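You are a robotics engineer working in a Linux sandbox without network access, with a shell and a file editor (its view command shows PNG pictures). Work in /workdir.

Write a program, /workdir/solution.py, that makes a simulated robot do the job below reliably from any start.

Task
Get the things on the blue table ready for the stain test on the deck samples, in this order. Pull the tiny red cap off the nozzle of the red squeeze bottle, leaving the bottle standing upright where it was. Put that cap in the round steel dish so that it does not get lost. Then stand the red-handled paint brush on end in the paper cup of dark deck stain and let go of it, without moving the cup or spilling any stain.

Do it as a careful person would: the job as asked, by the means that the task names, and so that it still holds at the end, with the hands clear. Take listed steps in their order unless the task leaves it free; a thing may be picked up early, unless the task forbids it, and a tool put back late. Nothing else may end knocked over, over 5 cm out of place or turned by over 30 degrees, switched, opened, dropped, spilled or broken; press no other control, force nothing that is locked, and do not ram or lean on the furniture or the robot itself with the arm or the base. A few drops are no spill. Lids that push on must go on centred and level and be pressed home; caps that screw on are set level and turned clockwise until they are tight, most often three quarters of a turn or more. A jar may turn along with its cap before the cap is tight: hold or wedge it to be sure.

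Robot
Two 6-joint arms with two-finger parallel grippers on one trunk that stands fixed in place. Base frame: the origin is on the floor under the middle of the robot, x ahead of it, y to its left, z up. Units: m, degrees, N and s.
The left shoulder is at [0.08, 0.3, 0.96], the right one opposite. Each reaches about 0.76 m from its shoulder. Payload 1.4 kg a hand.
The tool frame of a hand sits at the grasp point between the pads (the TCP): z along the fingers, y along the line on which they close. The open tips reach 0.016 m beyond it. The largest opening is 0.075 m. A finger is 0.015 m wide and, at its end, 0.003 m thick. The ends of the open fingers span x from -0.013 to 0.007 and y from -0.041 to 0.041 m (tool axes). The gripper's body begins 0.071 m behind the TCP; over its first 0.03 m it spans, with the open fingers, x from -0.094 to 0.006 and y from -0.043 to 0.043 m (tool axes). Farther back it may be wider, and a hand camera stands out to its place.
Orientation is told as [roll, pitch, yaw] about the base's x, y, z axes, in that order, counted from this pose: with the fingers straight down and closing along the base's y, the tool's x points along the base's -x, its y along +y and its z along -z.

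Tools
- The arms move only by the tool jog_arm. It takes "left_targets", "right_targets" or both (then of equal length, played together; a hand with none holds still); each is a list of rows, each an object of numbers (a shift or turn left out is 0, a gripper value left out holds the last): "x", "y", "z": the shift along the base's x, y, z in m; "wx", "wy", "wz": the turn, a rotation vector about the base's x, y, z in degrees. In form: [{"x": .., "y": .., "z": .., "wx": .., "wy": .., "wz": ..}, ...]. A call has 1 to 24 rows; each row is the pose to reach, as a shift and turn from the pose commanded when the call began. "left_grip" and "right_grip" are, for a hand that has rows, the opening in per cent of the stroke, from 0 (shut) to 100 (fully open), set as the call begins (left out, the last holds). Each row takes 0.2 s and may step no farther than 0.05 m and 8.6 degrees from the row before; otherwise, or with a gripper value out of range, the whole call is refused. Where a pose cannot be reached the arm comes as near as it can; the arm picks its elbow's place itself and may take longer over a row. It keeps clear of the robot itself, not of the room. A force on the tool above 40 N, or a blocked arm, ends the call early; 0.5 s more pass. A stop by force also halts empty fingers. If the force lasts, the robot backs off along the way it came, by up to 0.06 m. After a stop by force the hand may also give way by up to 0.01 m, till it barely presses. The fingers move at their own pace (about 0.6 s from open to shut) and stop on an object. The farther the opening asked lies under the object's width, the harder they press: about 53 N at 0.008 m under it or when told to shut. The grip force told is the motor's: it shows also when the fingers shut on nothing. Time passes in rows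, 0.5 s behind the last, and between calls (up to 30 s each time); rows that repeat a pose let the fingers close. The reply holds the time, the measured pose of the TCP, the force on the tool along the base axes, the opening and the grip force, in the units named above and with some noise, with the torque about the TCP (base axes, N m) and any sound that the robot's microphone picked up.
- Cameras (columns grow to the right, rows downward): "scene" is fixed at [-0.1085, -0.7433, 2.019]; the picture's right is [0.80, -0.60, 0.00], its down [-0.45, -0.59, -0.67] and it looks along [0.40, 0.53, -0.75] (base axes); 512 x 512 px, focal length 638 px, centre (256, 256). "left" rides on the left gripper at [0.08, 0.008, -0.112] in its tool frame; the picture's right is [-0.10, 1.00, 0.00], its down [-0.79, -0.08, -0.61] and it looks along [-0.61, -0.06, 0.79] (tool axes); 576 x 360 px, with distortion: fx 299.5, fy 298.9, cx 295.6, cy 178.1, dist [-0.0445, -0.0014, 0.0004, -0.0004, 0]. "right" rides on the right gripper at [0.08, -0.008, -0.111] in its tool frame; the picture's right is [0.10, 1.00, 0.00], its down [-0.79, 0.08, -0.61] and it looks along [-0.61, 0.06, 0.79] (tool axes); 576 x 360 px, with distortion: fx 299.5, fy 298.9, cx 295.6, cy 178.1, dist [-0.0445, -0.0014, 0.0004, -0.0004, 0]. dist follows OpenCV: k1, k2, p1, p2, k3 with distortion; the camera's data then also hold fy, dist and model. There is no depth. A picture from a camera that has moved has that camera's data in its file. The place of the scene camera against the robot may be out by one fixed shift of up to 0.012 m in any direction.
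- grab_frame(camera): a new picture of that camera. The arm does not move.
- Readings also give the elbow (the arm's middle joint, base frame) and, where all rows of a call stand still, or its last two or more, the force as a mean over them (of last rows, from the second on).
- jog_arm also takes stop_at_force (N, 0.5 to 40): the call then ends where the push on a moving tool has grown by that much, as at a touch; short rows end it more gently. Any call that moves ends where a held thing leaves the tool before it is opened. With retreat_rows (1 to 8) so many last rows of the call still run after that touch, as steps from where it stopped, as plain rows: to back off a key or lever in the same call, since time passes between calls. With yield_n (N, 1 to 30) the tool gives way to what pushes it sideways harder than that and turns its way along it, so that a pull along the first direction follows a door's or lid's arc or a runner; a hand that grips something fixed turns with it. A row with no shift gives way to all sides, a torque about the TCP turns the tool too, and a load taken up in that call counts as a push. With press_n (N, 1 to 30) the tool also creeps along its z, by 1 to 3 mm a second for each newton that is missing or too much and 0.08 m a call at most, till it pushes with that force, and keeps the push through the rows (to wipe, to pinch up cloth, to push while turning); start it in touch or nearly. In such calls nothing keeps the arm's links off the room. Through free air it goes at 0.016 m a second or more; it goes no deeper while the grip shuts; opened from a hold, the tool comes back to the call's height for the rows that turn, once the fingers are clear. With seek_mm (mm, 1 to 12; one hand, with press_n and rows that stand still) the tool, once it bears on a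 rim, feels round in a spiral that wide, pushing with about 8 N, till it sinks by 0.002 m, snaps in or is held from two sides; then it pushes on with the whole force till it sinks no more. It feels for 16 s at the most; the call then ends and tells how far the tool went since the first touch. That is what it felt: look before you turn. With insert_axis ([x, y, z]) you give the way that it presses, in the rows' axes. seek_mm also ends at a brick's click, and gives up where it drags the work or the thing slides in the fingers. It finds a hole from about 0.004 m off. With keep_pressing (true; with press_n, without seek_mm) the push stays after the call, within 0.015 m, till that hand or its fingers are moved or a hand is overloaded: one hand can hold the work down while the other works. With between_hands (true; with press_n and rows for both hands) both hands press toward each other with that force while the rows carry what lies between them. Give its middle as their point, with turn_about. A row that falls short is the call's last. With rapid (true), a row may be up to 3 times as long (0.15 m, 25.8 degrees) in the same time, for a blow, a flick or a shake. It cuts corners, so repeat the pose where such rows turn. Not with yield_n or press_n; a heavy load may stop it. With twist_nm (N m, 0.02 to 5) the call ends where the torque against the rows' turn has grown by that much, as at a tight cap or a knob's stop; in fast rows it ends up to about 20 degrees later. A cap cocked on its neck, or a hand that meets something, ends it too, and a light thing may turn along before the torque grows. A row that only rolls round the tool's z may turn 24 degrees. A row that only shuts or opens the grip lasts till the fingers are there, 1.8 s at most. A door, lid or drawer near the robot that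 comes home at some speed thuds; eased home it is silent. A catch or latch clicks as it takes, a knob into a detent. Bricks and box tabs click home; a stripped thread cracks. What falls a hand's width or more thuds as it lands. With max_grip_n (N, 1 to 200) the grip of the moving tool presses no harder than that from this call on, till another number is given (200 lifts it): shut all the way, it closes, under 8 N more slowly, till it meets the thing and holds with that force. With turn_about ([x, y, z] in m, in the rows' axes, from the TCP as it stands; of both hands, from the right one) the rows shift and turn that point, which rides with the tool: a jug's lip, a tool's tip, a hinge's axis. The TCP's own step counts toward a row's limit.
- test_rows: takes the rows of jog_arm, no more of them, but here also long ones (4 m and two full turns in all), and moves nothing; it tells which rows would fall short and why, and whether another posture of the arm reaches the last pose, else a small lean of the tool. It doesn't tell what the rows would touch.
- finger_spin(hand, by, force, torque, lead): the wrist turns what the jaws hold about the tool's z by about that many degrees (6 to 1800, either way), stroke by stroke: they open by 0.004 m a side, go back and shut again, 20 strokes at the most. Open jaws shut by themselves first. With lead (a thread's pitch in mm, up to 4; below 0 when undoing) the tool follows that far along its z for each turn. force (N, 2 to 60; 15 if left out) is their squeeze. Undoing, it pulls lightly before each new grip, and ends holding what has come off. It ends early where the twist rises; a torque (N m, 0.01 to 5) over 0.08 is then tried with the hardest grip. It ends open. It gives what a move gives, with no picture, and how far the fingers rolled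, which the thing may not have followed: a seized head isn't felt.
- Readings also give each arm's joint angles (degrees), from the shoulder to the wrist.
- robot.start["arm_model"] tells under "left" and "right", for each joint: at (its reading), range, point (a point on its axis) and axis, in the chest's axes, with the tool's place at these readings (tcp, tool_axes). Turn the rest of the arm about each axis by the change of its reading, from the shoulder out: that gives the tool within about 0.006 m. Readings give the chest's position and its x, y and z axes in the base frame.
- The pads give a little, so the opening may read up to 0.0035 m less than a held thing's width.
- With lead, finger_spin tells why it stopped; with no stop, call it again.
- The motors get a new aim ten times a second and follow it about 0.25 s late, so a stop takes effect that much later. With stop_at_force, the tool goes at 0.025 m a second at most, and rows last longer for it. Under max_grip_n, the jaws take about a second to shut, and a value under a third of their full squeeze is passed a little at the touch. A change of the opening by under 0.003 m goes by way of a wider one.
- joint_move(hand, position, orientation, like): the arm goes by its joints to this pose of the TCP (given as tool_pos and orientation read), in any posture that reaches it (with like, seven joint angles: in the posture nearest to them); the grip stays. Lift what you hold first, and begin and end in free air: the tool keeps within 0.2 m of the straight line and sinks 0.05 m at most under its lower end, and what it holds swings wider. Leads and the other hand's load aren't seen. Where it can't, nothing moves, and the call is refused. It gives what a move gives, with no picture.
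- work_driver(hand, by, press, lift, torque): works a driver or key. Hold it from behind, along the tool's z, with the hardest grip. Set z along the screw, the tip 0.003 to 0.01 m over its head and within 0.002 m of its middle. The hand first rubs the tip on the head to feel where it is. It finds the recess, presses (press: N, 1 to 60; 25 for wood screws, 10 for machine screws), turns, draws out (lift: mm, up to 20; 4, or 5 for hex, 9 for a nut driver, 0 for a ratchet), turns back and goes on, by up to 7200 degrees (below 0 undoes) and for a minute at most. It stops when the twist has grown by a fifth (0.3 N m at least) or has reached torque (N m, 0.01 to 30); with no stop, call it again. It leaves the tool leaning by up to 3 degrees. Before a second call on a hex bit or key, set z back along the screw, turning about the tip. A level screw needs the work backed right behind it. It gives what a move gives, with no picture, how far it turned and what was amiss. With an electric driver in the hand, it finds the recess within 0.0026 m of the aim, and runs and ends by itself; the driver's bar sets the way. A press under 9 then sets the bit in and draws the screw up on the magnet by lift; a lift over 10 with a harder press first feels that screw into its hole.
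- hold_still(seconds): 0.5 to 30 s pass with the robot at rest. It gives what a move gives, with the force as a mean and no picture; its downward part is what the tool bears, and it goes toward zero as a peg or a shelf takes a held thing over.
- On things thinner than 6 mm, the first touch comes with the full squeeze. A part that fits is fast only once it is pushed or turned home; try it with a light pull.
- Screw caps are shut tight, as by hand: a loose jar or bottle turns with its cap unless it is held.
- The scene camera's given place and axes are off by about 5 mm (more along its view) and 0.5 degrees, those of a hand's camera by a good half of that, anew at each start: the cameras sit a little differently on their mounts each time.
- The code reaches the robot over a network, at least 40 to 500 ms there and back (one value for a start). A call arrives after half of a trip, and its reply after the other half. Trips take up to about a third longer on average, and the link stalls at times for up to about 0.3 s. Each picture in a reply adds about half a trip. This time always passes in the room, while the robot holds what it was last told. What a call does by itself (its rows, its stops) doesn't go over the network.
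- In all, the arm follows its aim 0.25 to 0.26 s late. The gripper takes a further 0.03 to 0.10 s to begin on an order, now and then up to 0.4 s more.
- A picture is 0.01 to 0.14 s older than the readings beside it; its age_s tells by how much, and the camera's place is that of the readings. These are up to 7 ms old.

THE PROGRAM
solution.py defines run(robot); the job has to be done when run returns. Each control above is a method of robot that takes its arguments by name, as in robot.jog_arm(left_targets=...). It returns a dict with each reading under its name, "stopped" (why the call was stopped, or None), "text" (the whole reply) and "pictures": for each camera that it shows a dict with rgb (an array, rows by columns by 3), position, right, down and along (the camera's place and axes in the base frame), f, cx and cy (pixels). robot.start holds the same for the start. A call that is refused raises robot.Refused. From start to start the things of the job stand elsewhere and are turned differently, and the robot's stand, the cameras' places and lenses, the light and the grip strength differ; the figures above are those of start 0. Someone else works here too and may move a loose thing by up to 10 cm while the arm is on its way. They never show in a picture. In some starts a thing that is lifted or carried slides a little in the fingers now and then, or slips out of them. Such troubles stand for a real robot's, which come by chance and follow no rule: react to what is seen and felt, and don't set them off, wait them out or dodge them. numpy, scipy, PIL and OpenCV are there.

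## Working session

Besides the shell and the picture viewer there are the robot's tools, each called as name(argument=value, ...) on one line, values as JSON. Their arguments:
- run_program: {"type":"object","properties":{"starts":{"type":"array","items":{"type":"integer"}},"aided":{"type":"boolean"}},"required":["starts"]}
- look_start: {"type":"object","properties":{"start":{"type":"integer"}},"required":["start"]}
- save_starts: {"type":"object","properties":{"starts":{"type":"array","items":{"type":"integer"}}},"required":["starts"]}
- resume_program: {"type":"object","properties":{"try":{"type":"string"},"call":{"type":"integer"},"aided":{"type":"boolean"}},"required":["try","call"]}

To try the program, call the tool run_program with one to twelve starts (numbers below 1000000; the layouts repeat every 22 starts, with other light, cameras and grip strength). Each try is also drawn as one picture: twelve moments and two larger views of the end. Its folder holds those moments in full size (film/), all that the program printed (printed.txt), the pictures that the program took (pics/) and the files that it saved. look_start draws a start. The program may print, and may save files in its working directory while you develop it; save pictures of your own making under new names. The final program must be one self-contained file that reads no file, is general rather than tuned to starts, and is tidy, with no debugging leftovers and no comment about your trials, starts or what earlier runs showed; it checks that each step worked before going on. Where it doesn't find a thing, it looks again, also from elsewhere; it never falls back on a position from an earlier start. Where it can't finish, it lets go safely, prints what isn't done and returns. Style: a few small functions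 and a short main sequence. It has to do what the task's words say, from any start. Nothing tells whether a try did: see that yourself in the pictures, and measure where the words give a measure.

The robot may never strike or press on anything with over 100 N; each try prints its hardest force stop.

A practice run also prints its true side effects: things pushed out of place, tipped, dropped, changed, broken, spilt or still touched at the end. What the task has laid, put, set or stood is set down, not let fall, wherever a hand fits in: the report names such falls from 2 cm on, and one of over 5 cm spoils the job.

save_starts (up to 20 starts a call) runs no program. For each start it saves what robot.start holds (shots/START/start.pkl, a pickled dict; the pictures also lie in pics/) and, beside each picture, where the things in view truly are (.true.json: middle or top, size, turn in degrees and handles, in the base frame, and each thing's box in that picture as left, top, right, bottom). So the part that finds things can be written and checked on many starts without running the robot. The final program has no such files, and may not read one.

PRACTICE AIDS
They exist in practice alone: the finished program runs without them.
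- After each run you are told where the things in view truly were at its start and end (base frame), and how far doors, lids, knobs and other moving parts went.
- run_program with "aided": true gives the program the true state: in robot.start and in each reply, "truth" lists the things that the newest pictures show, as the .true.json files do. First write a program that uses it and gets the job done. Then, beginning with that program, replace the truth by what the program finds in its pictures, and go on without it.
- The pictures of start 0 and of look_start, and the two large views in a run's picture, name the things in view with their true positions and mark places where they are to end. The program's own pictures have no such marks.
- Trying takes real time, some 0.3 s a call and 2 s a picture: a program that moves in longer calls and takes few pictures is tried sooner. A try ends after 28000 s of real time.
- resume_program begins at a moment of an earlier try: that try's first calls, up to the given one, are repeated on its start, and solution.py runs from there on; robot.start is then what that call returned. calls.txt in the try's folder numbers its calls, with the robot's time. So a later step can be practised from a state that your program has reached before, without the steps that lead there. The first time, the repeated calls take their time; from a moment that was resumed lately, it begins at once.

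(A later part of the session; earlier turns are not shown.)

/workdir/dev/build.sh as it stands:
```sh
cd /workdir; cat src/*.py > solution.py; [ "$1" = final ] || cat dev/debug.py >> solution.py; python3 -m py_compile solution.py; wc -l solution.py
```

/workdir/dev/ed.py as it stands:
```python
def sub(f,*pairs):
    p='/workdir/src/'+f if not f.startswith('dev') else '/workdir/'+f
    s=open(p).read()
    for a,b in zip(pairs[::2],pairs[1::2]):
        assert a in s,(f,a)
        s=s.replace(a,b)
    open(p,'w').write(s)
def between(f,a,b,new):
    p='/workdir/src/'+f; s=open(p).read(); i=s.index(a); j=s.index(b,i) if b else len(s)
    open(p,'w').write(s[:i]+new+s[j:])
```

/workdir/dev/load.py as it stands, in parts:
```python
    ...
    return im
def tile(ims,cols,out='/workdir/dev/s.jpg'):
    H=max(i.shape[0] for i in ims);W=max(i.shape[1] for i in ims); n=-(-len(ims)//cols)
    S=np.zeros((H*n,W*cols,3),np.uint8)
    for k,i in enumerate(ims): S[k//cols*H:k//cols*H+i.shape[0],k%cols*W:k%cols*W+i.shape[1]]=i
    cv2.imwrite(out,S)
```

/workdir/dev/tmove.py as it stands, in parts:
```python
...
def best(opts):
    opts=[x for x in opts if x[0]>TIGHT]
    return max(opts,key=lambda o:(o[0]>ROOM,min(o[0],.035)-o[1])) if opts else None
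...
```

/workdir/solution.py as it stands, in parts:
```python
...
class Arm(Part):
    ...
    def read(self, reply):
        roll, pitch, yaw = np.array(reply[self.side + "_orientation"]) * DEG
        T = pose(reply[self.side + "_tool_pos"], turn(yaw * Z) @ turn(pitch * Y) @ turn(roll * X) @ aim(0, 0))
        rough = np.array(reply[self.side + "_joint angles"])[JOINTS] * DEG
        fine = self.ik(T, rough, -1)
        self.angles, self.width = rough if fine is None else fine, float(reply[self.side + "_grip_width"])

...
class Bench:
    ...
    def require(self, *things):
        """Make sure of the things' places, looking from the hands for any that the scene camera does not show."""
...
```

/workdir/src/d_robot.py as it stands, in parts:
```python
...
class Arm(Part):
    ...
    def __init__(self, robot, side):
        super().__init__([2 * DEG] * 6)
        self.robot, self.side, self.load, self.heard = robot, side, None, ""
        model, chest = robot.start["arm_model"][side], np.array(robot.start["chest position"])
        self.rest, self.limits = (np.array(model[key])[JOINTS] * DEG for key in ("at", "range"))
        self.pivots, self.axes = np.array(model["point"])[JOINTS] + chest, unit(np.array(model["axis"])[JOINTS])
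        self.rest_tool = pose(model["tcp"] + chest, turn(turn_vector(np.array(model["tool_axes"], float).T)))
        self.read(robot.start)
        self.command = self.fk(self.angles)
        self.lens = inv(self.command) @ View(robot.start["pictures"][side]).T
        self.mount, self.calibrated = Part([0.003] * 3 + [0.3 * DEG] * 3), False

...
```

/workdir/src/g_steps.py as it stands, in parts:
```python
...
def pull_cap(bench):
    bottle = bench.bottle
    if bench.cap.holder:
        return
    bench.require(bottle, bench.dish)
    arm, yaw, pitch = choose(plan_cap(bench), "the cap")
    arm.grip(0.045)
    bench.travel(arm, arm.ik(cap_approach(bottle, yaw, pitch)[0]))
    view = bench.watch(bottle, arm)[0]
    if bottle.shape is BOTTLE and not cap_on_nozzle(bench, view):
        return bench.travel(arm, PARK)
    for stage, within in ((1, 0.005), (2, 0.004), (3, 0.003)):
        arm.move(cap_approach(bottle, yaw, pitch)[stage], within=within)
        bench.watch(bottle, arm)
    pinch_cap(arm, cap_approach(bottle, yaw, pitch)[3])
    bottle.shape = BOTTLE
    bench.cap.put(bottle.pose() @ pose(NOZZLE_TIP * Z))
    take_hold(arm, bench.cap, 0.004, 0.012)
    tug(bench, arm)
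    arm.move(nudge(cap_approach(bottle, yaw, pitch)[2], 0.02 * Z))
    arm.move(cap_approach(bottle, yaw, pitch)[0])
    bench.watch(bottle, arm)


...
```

View /workdir/dev/s.png

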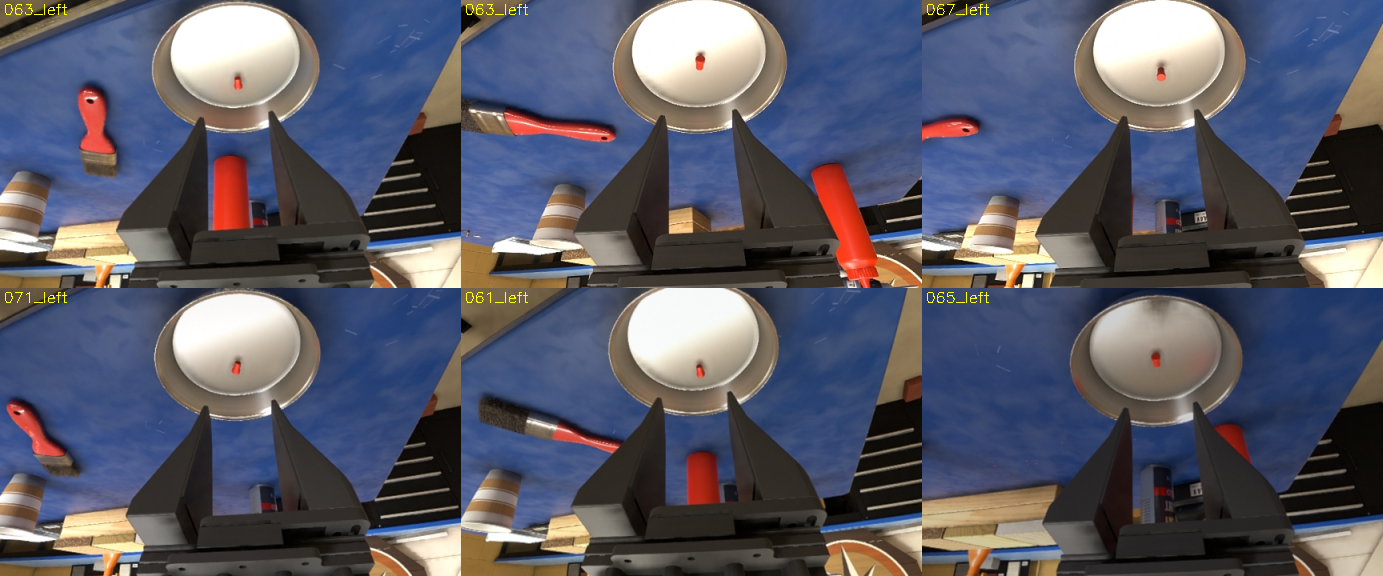

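```bash
cd /workdir; cat > /tmp/e.py <<'EOF'
import sys; sys.path.insert(0,'/workdir/dev')
from ed import *
sub('g_steps.py','''    if bench.cap.holder:
        return
    bench.require(bottle, bench.dish)
''','''    bench.require(bottle, bench.dish)
    if bench.cap.holder:
        return
''')
EOF
python3 /tmp/e.py; sh dev/build.sh final; python3 - <<'EOF'
import ast,re,collections
s=open('/workdir/solution.py').read(); t=ast.parse(s)
words=collections.Counter(re.findall(r'[A-Za-z_]\w*',s))
for n in ast.walk(t):
    if isinstance(n,(ast.FunctionDef,ast.ClassDef)) and words[n.name]<2: print('unused def',n.name)
    if isinstance(n,ast.Name) and isinstance(n.ctx,ast.Store) and words[n.id]<2 and n.id!='_': print('unused name',n.id,n.lineno)
    if isinstance(n,ast.Attribute) and isinstance(n.ctx,ast.Store) and words[n.attr]<2: print('unused attr',n.attr,n.lineno)
for f in ast.walk(t):
    if isinstance(f,ast.FunctionDef):
        loads={n.id for n in ast.walk(f) if isinstance(n,ast.Name) and isinstance(n.ctx,ast.Load)}
        for n in ast.walk(f):
            if isinstance(n,ast.Name) and isinstance(n.ctx,ast.Store) and n.id not in loads and n.id!='_': print('unused local',f.name,n.id)
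        for a in f.args.args:
            if a.arg not in loads and a.arg!='self': print('unused arg',f.name,a.arg)
print(sorted(((f.end_lineno-f.lineno+1,f.name) for f in ast.walk(t) if isinstance(f,ast.FunctionDef)),reverse=True)[:8])
EOF
grep -n -i -E "open\(|pickle|truth|debug|trial|start [0-9]|TODO" solution.py; tail -c 300 solution.py | cat -A | tail -5; grep -n -B3 -A2 "^# -----" solution.py | head -70
```

```text
1185 solution.py
[(33, 'fit'), (32, 'outline'), (26, 'dip_brush'), (22, 'pull_cap'), (19, 'search'), (19, 'find'), (19, '__init__'), (18, 'red_specks')]
647:                trial = Thing(thing.name, thing.shape, T, thing.holder)
648:                if fit([view], [trial], [trial], 4) > SEEN:
649:                    thing.put(trial.pose(), thing.holder)
  while steps and achieve(bench, *steps[0], tries=6):$
        steps.pop(0)$
    achieve(bench, stand_clear, "clear the hands", tries=2)$
    achieve(bench, put_loads_aside, "lay down what is held", tries=2)$
    print("Not done: " + ", ".join(name for _, name in steps) + "." if steps else "All done.")$
19-    """A step did not go as planned."""
20-
21-
22:# ---------------------------------------------------------------- geometry
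23-
24-def turn(vector):
--
68-    return turn(yaw * Z) @ turn(-pitch * Y) @ np.diag([-1.0, 1, -1])
69-
70-
71:# ---------------------------------------------------------------- the things
72-
73-class Shape:
--
133-    return pose(np.array([xy[0], xy[1], TABLE + 0.008]) - 0.111 * R[:, 2], R)
134-
135-
136:# ---------------------------------------------------------------- seeing
137-
138-def ramp(values, low, high):
--
375-    return np.reshape([m[4] for m in match(starts, 2)], (len(views), len(things)))
376-
377-
378:# ---------------------------------------------------------------- the robot
379-
380-JOINTS = [0, 1, 3, 4, 5, 6]  # the third reading belongs to no joint
--
593-        self.jog(rows, max_grip_n=force, **{self.side + "_grip": 100 * width / OPEN})
594-
595-
596:# ---------------------------------------------------------------- the bench
597-
598-SEEN = 0.55  # the share of an outline that shows a thing to be there
--
764-        arm.follow(route, pace)
765-
766-
767:# ---------------------------------------------------------------- planning
768-
769-TIGHT, ROOM, AMPLE = 0.002, 0.012, 0.035  # clearances: the least, a good one, and all that is of use
--
908-            yield min(bench.room(arm, [q]) - 0.02, sight), cost, q
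909-
910-
911:# ---------------------------------------------------------------- the steps
912-
913-HOVER, FLOOR = 0.14, 0.007  # heights of the brush's tip: clear of the cup's rim, and just over its bottom
```

```bash
cd /workdir; sed -i 's/\btrial\b/candidate/g' src/e_bench.py; sh dev/build.sh final; awk 'length>120' solution.py; cp solution.py /tmp/solution_040.py; cp -r src /tmp/src_040; md5sum solution.py
```

```text
1185 solution.py
dc0ea07964cd6632685d76edb105607c  solution.py
```

run_program(starts=[123,124,125,126,127,128,129,130,131,132,133,134])

```text
start 123: the program ran to its end; ended at 192 s after 146 calls; force stops 0; side effects: none; picture: runs/040_start123/film.png
truly, at the start (base frame, m): red squeeze bottle middle [0.649, 0.181, 1.006], turned 60.0 degrees; steel parts dish middle [0.469, 0.203, 0.921], turned 161.0 degrees; paint brush middle [0.351, -0.191, 0.908], turned -85.0 degrees; cup of deck stain middle [0.505, -0.269, 0.956], turned 36.0 degrees
truly, at the end (base frame, m): red squeeze bottle middle [0.649, 0.181, 1.006], turned 60.0 degrees; steel parts dish middle [0.469, 0.203, 0.921], turned 161.0 degrees; paint brush middle [0.534, -0.266, 1.01], turned -175.0 degrees; stain cup top [0.505, -0.269, 0.905], turned 35.0 degrees; cup of deck stain middle [0.505, -0.269, 0.956], turned 35.0 degrees
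truly, parts that move: drill chuck turns from 0 (shut) to 360 (open) degrees: 0 at the start, 0 to 0 on the way, 0 at the end; drill clutch ring turns from 0 (shut) to 330 (open) degrees: 210 at the start, 210 to 210 on the way, 210 at the end; drill direction switch slides from 0 (shut) to 6 (open) mm: 0 at the start, 0 to 0 on the way, 0 at the end; drill trigger slides from 0 (shut) to 8 (open) mm: -0 at the start, -0 to -0 on the way, -0 at the end
Could not yet stand the brush in the cup: the brush slipped out of the fingers.
All done.

start 124: the program ran to its end; ended at 273 s after 159 calls; force stops 0; side effects: none; picture: runs/040_start124/film.png
truly, at the start (base frame, m): red squeeze bottle middle [0.652, -0.12, 1.006], turned 26.0 degrees; steel parts dish middle [0.417, 0.129, 0.921], turned -141.0 degrees; paint brush middle [0.512, -0.285, 0.908], turned 24.0 degrees; cup of deck stain middle [0.582, -0.429, 0.956], turned -145.0 degrees
truly, at the end (base frame, m): red squeeze bottle middle [0.652, -0.12, 1.006], turned 26.0 degrees; steel parts dish middle [0.417, 0.129, 0.921], turned -141.0 degrees; paint brush middle [0.61, -0.436, 1.01], turned 166.0 degrees; stain cup top [0.582, -0.429, 0.905], turned -145.0 degrees
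truly, parts that move: drill direction switch slides from 0 (shut) to 6 (open) mm: 0 at the start, 0 to 0 on the way, 0 at the end; drill trigger slides from 0 (shut) to 8 (open) mm: -0 at the start, -0 to -0 on the way, -0 at the end; drill clutch ring turns from 0 (shut) to 330 (open) degrees: 210 at the start, 210 to 210 on the way, 210 at the end; drill chuck turns from 0 (shut) to 360 (open) degrees: 0 at the start, 0 to 0 on the way, 0 at the end; stain remover spray trigger turns from 0 (shut) to 20 (open) degrees: -0 at the start, -0 to -0 on the way, -0 at the end
Could not yet stand the brush in the cup: the brush has been moved.
All done.

start 125: the program ran to its end; ended at 198 s after 151 calls; force stops 0; side effects: none; picture: runs/040_start125/film.png
truly, at the start (base frame, m): red squeeze bottle middle [0.673, 0.089, 1.006], turned 10.0 degrees; nozzle cap middle [0.673, 0.089, 1.119], turned 10.0 degrees; steel parts dish middle [0.388, 0.155, 0.921], turned -145.0 degrees; paint brush middle [0.393, -0.118, 0.908], turned 70.0 degrees
truly, at the end (base frame, m): red squeeze bottle middle [0.673, 0.089, 1.006], turned 9.0 degrees; steel parts dish middle [0.388, 0.155, 0.921], turned -145.0 degrees; paint brush middle [0.66, -0.222, 1.009], turned -173.0 degrees; stain cup top [0.63, -0.225, 0.905], turned 18.0 degrees
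truly, parts that move: drill chuck turns from 0 (shut) to 360 (open) degrees: 0 at the start, 0 to 0 on the way, 0 at the end; drill clutch ring turns from 0 (shut) to 330 (open) degrees: 210 at the start, 210 to 210 on the way, 210 at the end; drill direction switch slides from 0 (shut) to 6 (open) mm: 0 at the start, 0 to 0 on the way, 0 at the end; drill trigger slides from 0 (shut) to 8 (open) mm: -0 at the start, -0 to -0 on the way, -0 at the end
Could not yet stand the brush in the cup: the brush has been moved.
All done.

start 126: the program ran to its end; ended at 176 s after 110 calls; force stops 0; side effects: none; picture: runs/040_start126/film.png
truly, at the start (base frame, m): red squeeze bottle middle [0.571, -0.044, 1.006], turned 48.0 degrees; nozzle cap middle [0.571, -0.044, 1.119], turned 48.0 degrees; steel parts dish middle [0.372, 0.109, 0.921], turned -35.0 degrees; paint brush middle [0.362, -0.164, 0.908], turned -86.0 degrees; cup of deck stain middle [0.492, -0.307, 0.956], turned -48.0 degrees
truly, at the end (base frame, m): red squeeze bottle middle [0.571, -0.044, 1.006], turned 48.0 degrees; steel parts dish middle [0.372, 0.109, 0.921], turned -35.0 degrees; paint brush middle [0.521, -0.307, 1.01], turned 180.0 degrees; stain cup top [0.492, -0.307, 0.905], turned -49.0 degrees; cup of deck stain middle [0.492, -0.307, 0.956], turned -49.0 degrees
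truly, parts that move: drill clutch ring turns from 0 (shut) to 330 (open) degrees: 210 at the start, 210 to 210 on the way, 210 at the end; drill direction switch slides from 0 (shut) to 6 (open) mm: 0 at the start, 0 to 0 on the way, 0 at the end; drill chuck turns from 0 (shut) to 360 (open) degrees: 0 at the start, 0 to 0 on the way, 0 at the end; drill trigger slides from 0 (shut) to 8 (open) mm: -0 at the start, -0 to -0 on the way, -0 at the end
All done.

start 127: the program ran to its end; ended at 188 s after 119 calls; force stops 0; side effects: none; picture: runs/040_start127/film.png
truly, at the start (base frame, m): red squeeze bottle middle [0.659, 0.153, 1.006], turned 84.0 degrees; nozzle cap middle [0.659, 0.153, 1.119], turned 84.0 degrees; steel parts dish middle [0.484, 0.243, 0.921], turned 171.0 degrees; paint brush middle [0.363, -0.18, 0.908], turned 73.0 degrees; cup of deck stain middle [0.598, -0.227, 0.956], turned -161.0 degrees
truly, at the end (base frame, m): red squeeze bottle middle [0.659, 0.153, 1.006], turned 84.0 degrees; steel parts dish middle [0.484, 0.243, 0.921], turned 171.0 degrees; paint brush middle [0.628, -0.224, 1.009], turned -173.0 degrees; stain cup top [0.598, -0.227, 0.905], turned -161.0 degrees
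truly, parts that move: drill chuck turns from 0 (shut) to 360 (open) degrees: 0 at the start, 0 to 0 on the way, 0 at the end; drill clutch ring turns from 0 (shut) to 330 (open) degrees: 210 at the start, 210 to 210 on the way, 210 at the end; drill direction switch slides from 0 (shut) to 6 (open) mm: 0 at the start, 0 to 0 on the way, 0 at the end; drill trigger slides from 0 (shut) to 8 (open) mm: -0 at the start, -0 to -0 on the way, -0 at the end; stain remover spray trigger turns from 0 (shut) to 20 (open) degrees: -0 at the start, -0 to -0 on the way, -0 at the end
All done.

start 128: the program ran to its end; ended at 182 s after 135 calls; force stops 0; side effects: none; picture: runs/040_start128/film.png
truly, at the start (base frame, m): red squeeze bottle middle [0.659, 0.111, 1.006], turned -74.0 degrees; nozzle cap middle [0.659, 0.111, 1.119], turned -74.0 degrees; steel parts dish middle [0.364, 0.124, 0.921], turned 97.0 degrees; paint brush middle [0.426, -0.161, 0.908], turned -163.0 degrees
truly, at the end (base frame, m): red squeeze bottle middle [0.659, 0.111, 1.006], turned -74.0 degrees; nozzle cap middle [0.383, 0.113, 0.918], turned -122.0 degrees; steel parts dish middle [0.364, 0.124, 0.921], turned 97.0 degrees; paint brush middle [0.671, -0.237, 1.009], turned -176.0 degrees; stain cup top [0.641, -0.239, 0.905], turned 68.0 degrees
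truly, parts that move: drill chuck turns from 0 (shut) to 360 (open) degrees: 0 at the start, 0 to 0 on the way, 0 at the end; drill clutch ring turns from 0 (shut) to 330 (open) degrees: 210 at the start, 210 to 210 on the way, 210 at the end; drill direction switch slides from 0 (shut) to 6 (open) mm: 0 at the start, 0 to 0 on the way, 0 at the end; drill trigger slides from 0 (shut) to 8 (open) mm: -0 at the start, -0 to -0 on the way, -0 at the end; stain remover spray trigger turns from 0 (shut) to 20 (open) degrees: -0 at the start, -0 to -0 on the way, -0 at the end
Could not yet pull the cap off the bottle: the cap did not come off.
All done.

start 129: the program ran to its end; ended at 191 s after 135 calls; force stops 0; side effects: none; picture: runs/040_start129/film.png
truly, at the start (base frame, m): red squeeze bottle middle [0.636, 0.189, 1.006], turned 141.0 degrees; steel parts dish middle [0.444, 0.233, 0.921], turned -34.0 degrees; paint brush middle [0.492, 0.008, 0.908], turned 164.0 degrees; stain cup top [0.66, -0.172, 0.905], turned -3.0 degrees
truly, at the end (base frame, m): red squeeze bottle middle [0.636, 0.189, 1.006], turned 141.0 degrees; steel parts dish middle [0.444, 0.233, 0.921], turned -34.0 degrees; paint brush middle [0.689, -0.166, 1.009], turned -168.0 degrees; stain cup top [0.66, -0.172, 0.905], turned -3.0 degrees
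truly, parts that move: drill chuck turns from 0 (shut) to 360 (open) degrees: 0 at the start, 0 to 0 on the way, 0 at the end; drill clutch ring turns from 0 (shut) to 330 (open) degrees: 210 at the start, 210 to 210 on the way, 210 at the end; drill direction switch slides from 0 (shut) to 6 (open) mm: 0 at the start, 0 to 0 on the way, 0 at the end; drill trigger slides from 0 (shut) to 8 (open) mm: -0 at the start, -0 to -0 on the way, -0 at the end; stain remover spray trigger turns from 0 (shut) to 20 (open) degrees: -0 at the start, -0 to -0 on the way, -0 at the end
All done.

start 130: the program ran to its end; ended at 191 s after 131 calls; force stops 0; side effects: none; picture: runs/040_start130/film.png
truly, at the start (base frame, m): red squeeze bottle middle [0.672, 0.127, 1.006], turned -27.0 degrees; steel parts dish middle [0.521, 0.153, 0.921], turned -101.0 degrees; paint brush middle [0.468, -0.027, 0.908], turned 176.0 degrees; cup of deck stain middle [0.542, -0.187, 0.956], turned 88.0 degrees
truly, at the end (base frame, m): red squeeze bottle middle [0.672, 0.127, 1.006], turned -27.0 degrees; steel parts dish middle [0.521, 0.153, 0.921], turned -101.0 degrees; paint brush middle [0.57, -0.179, 1.01], turned -165.0 degrees; stain cup top [0.542, -0.187, 0.905], turned 88.0 degrees
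truly, parts that move: drill clutch ring turns from 0 (shut) to 330 (open) degrees: 210 at the start, 210 to 210 on the way, 210 at the end; drill direction switch slides from 0 (shut) to 6 (open) mm: 0 at the start, 0 to 0 on the way, 0 at the end; drill trigger slides from 0 (shut) to 8 (open) mm: -0 at the start, -0 to -0 on the way, -0 at the end; drill chuck turns from 0 (shut) to 360 (open) degrees: 0 at the start, 0 to 0 on the way, 0 at the end
All done.

start 131: the program ran to its end; ended at 173 s after 115 calls; force stops 0; side effects: none; picture: runs/040_start131/film.png
truly, at the start (base frame, m): red squeeze bottle middle [0.698, 0.02, 1.006], turned 78.0 degrees; steel parts dish middle [0.531, 0.13, 0.921], turned 150.0 degrees; paint brush middle [0.353, -0.2, 0.908], turned -82.0 degrees; stain cup top [0.522, -0.065, 0.905], turned 91.0 degrees; cup of deck stain middle [0.522, -0.065, 0.956], turned 91.0 degrees
truly, at the end (base frame, m): red squeeze bottle middle [0.698, 0.02, 1.006], turned 78.0 degrees; steel parts dish middle [0.531, 0.13, 0.921], turned 150.0 degrees; paint brush middle [0.549, -0.052, 1.009], turned -154.0 degrees; stain cup top [0.522, -0.066, 0.905], turned 91.0 degrees
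truly, parts that move: drill direction switch slides from 0 (shut) to 6 (open) mm: 0 at the start, 0 to 0 on the way, 0 at the end; drill clutch ring turns from 0 (shut) to 330 (open) degrees: 210 at the start, 210 to 210 on the way, 210 at the end; drill trigger slides from 0 (shut) to 8 (open) mm: -0 at the start, -0 to -0 on the way, -0 at the end; drill chuck turns from 0 (shut) to 360 (open) degrees: 0 at the start, 0 to 0 on the way, 0 at the end
All done.

start 132: the program ran to its end; ended at 166 s after 117 calls; force stops 0; side effects: none; picture: runs/040_start132/film.png
truly, at the start (base frame, m): red squeeze bottle middle [0.727, 0.015, 1.006], turned -180.0 degrees; nozzle cap middle [0.727, 0.015, 1.119], turned -180.0 degrees; steel parts dish middle [0.454, 0.183, 0.921], turned 121.0 degrees; paint brush middle [0.442, -0.085, 0.908], turned -28.0 degrees; stain cup top [0.634, -0.24, 0.905], turned 45.0 degrees
truly, at the end (base frame, m): red squeeze bottle middle [0.727, 0.015, 1.006], turned -180.0 degrees; steel parts dish middle [0.454, 0.183, 0.921], turned 121.0 degrees; paint brush middle [0.664, -0.238, 1.009], turned -176.0 degrees; stain cup top [0.634, -0.24, 0.905], turned 45.0 degrees
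truly, parts that move: drill direction switch slides from 0 (shut) to 6 (open) mm: 0 at the start, 0 to 0 on the way, 0 at the end; drill clutch ring turns from 0 (shut) to 330 (open) degrees: 210 at the start, 210 to 210 on the way, 210 at the end; drill trigger slides from 0 (shut) to 8 (open) mm: -0 at the start, -0 to -0 on the way, -0 at the end; drill chuck turns from 0 (shut) to 360 (open) degrees: 0 at the start, 0 to 0 on the way, 0 at the end; stain remover spray trigger turns from 0 (shut) to 20 (open) degrees: -0 at the start, -0 to -0 on the way, -0 at the end
All done.

start 133: the program ran to its end; ended at 151 s after 114 calls; force stops 0; side effects: none; picture: runs/040_start133/film.png
truly, at the start (base frame, m): red squeeze bottle middle [0.579, 0.17, 1.006], turned -95.0 degrees; steel parts dish middle [0.37, 0.238, 0.921], turned -93.0 degrees; paint brush middle [0.447, 0.004, 0.908], turned -38.0 degrees; cup of deck stain middle [0.518, -0.217, 0.956], turned -170.0 degrees
truly, at the end (base frame, m): red squeeze bottle middle [0.579, 0.17, 1.006], turned -95.0 degrees; steel parts dish middle [0.37, 0.238, 0.921], turned -93.0 degrees; paint brush middle [0.546, -0.211, 1.01], turned -167.0 degrees; stain cup top [0.518, -0.217, 0.905], turned -170.0 degrees
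truly, parts that move: drill chuck turns from 0 (shut) to 360 (open) degrees: 0 at the start, 0 to 0 on the way, 0 at the end; drill clutch ring turns from 0 (shut) to 330 (open) degrees: 210 at the start, 210 to 210 on the way, 210 at the end; drill direction switch slides from 0 (shut) to 6 (open) mm: 0 at the start, 0 to 0 on the way, 0 at the end; drill trigger slides from 0 (shut) to 8 (open) mm: -0 at the start, -0 to -0 on the way, -0 at the end
All done.

start 134: the program ran to its end; ended at 233 s after 158 calls; force stops 0; side effects: none; picture: runs/040_start134/film.png
truly, at the start (base frame, m): red squeeze bottle middle [0.788, 0.303, 1.006], turned 23.0 degrees; nozzle cap middle [0.788, 0.303, 1.119], turned 23.0 degrees; steel parts dish middle [0.451, 0.174, 0.921], turned -96.0 degrees; paint brush middle [0.448, -0.069, 0.908], turned -129.0 degrees; stain cup top [0.647, -0.199, 0.905], turned -50.0 degrees; cup of deck stain middle [0.647, -0.199, 0.956], turned -50.0 degrees
truly, at the end (base frame, m): red squeeze bottle middle [0.788, 0.303, 1.006], turned 23.0 degrees; nozzle cap middle [0.446, 0.174, 0.918], turned 89.0 degrees; steel parts dish middle [0.451, 0.174, 0.921], turned -96.0 degrees; paint brush middle [0.676, -0.194, 1.009], turned -170.0 degrees; stain cup top [0.647, -0.199, 0.905], turned -50.0 degrees
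truly, parts that move: drill chuck turns from 0 (shut) to 360 (open) degrees: 0 at the start, 0 to 0 on the way, 0 at the end; drill clutch ring turns from 0 (shut) to 330 (open) degrees: 210 at the start, 210 to 210 on the way, 210 at the end; drill direction switch slides from 0 (shut) to 6 (open) mm: 0 at the start, 0 to 0 on the way, 0 at the end; stain remover spray trigger turns from 0 (shut) to 20 (open) degrees: -0 at the start, -0 to -0 on the way, -0 at the end
Could not yet stand the brush in the cup: the brush slipped out of the fingers.
All done.
```

```bash
cd /workdir; sed -n 50,66p runs/040_start123/calls.txt | cut -c1-200; ls runs/040_start123 runs/040_start123/film
```

```text
50 74.0 s jog_arm
51 75.5 s jog_arm
52 77.9 s jog_arm
53 78.0 s grab_frame
54 78.1 s grab_frame
55 81.6 s jog_arm
56 81.6 s grab_frame
57 81.8 s grab_frame
58 84.0 s jog_arm
59 88.8 s jog_arm
60 88.8 s grab_frame
61 88.9 s grab_frame
62 90.8 s jog_arm
63 90.9 s grab_frame
64 91.0 s grab_frame
65 92.1 s jog_arm
66 92.9 s jog_arm
runs/040_start123:
calls.txt
film
film.png
pics
printed.txt
solution.py

runs/040_start123/film:
00_0s.png
01_18s.png
02_48s.png
03_60s.png
04_70s.png
05_82s.png
06_98s.png
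07_108s.png
08_131s.png
09_142s.png
10_170s.png
11_192s.png
```

```bash
cd /workdir; cat > dev/check.py <<'EOF'
# check.py 'runs/0NN_*' : per run, the last hand-camera picture that looks straight at the dish, and the last film frame
import sys,glob,json,cv2,numpy as np,re
sys.path.insert(0,'/workdir')
tiles=[];ends=[]
dishes=json.loads(sys.argv[2])
for d in sorted(glob.glob(sys.argv[1])):
    s=int(d.split('start')[1]); c=np.r_[dishes[str(s%22)],0.917]; best=None
    for j in sorted(glob.glob(d+'/pics/*_left.json')+glob.glob(d+'/pics/*_right.json')):
        p=json.load(open(j)); v=c-np.array(p['position']); z=v@np.array(p['along'])
        if z<=0: continue
        u=np.array([v@np.array(p['right']),v@np.array(p['down'])])/z*p['f']+[p['cx'],p['cy']]
        if np.linalg.norm(v)<0.27 and abs(u[0]-295)<70 and 10<u[1]<140: best=j,u
    im=cv2.imread(best[0][:-4]+'png')[:200,150:440].copy(); cv2.putText(im,f'{s} {best[0].split("/")[-1][:-5]}',(3,192),0,.5,(0,255,255),1); tiles.append(im)
    e=cv2.imread(sorted(glob.glob(d+'/film/*.png'))[-1]); e=cv2.resize(e,(400,400*e.shape[0]//e.shape[1]),interpolation=cv2.INTER_AREA); cv2.putText(e,str(s),(3,16),0,.6,(0,255,255),2); ends.append(e)
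def sheet(t,n):
    t=t+[t[0]*0]*(-len(t)%n); return np.vstack([np.hstack(t[i:i+n]) for i in range(0,len(t),n)])
cv2.imwrite('dev/s.png',sheet(tiles,4)); cv2.imwrite('dev/s.jpg',sheet(ends,4))
EOF
cat > dev/dishes.json <<'EOF'
{"0":[0.454,0.183],"1":[0.37,0.238],"2":[0.451,0.174],"3":[0.512,0.15],"4":[0.381,0.248],"5":[0.44,0.014],"6":[0.471,0.036],"7":[0.392,0.229],"8":[0.433,0.167],"10":[0.525,0.231],"11":[0.42,0.071],"12":[0.455,0.199],"13":[0.469,0.203],"14":[0.417,0.129],"15":[0.388,0.155],"16":[0.372,0.109],"17":[0.484,0.243],"18":[0.364,0.124],"19":[0.444,0.233],"20":[0.521,0.153],"21":[0.531,0.13]}
EOF
python3 dev/check.py 'runs/040_*' "$(cat dev/dishes.json)"
```

```text
(no output)
```

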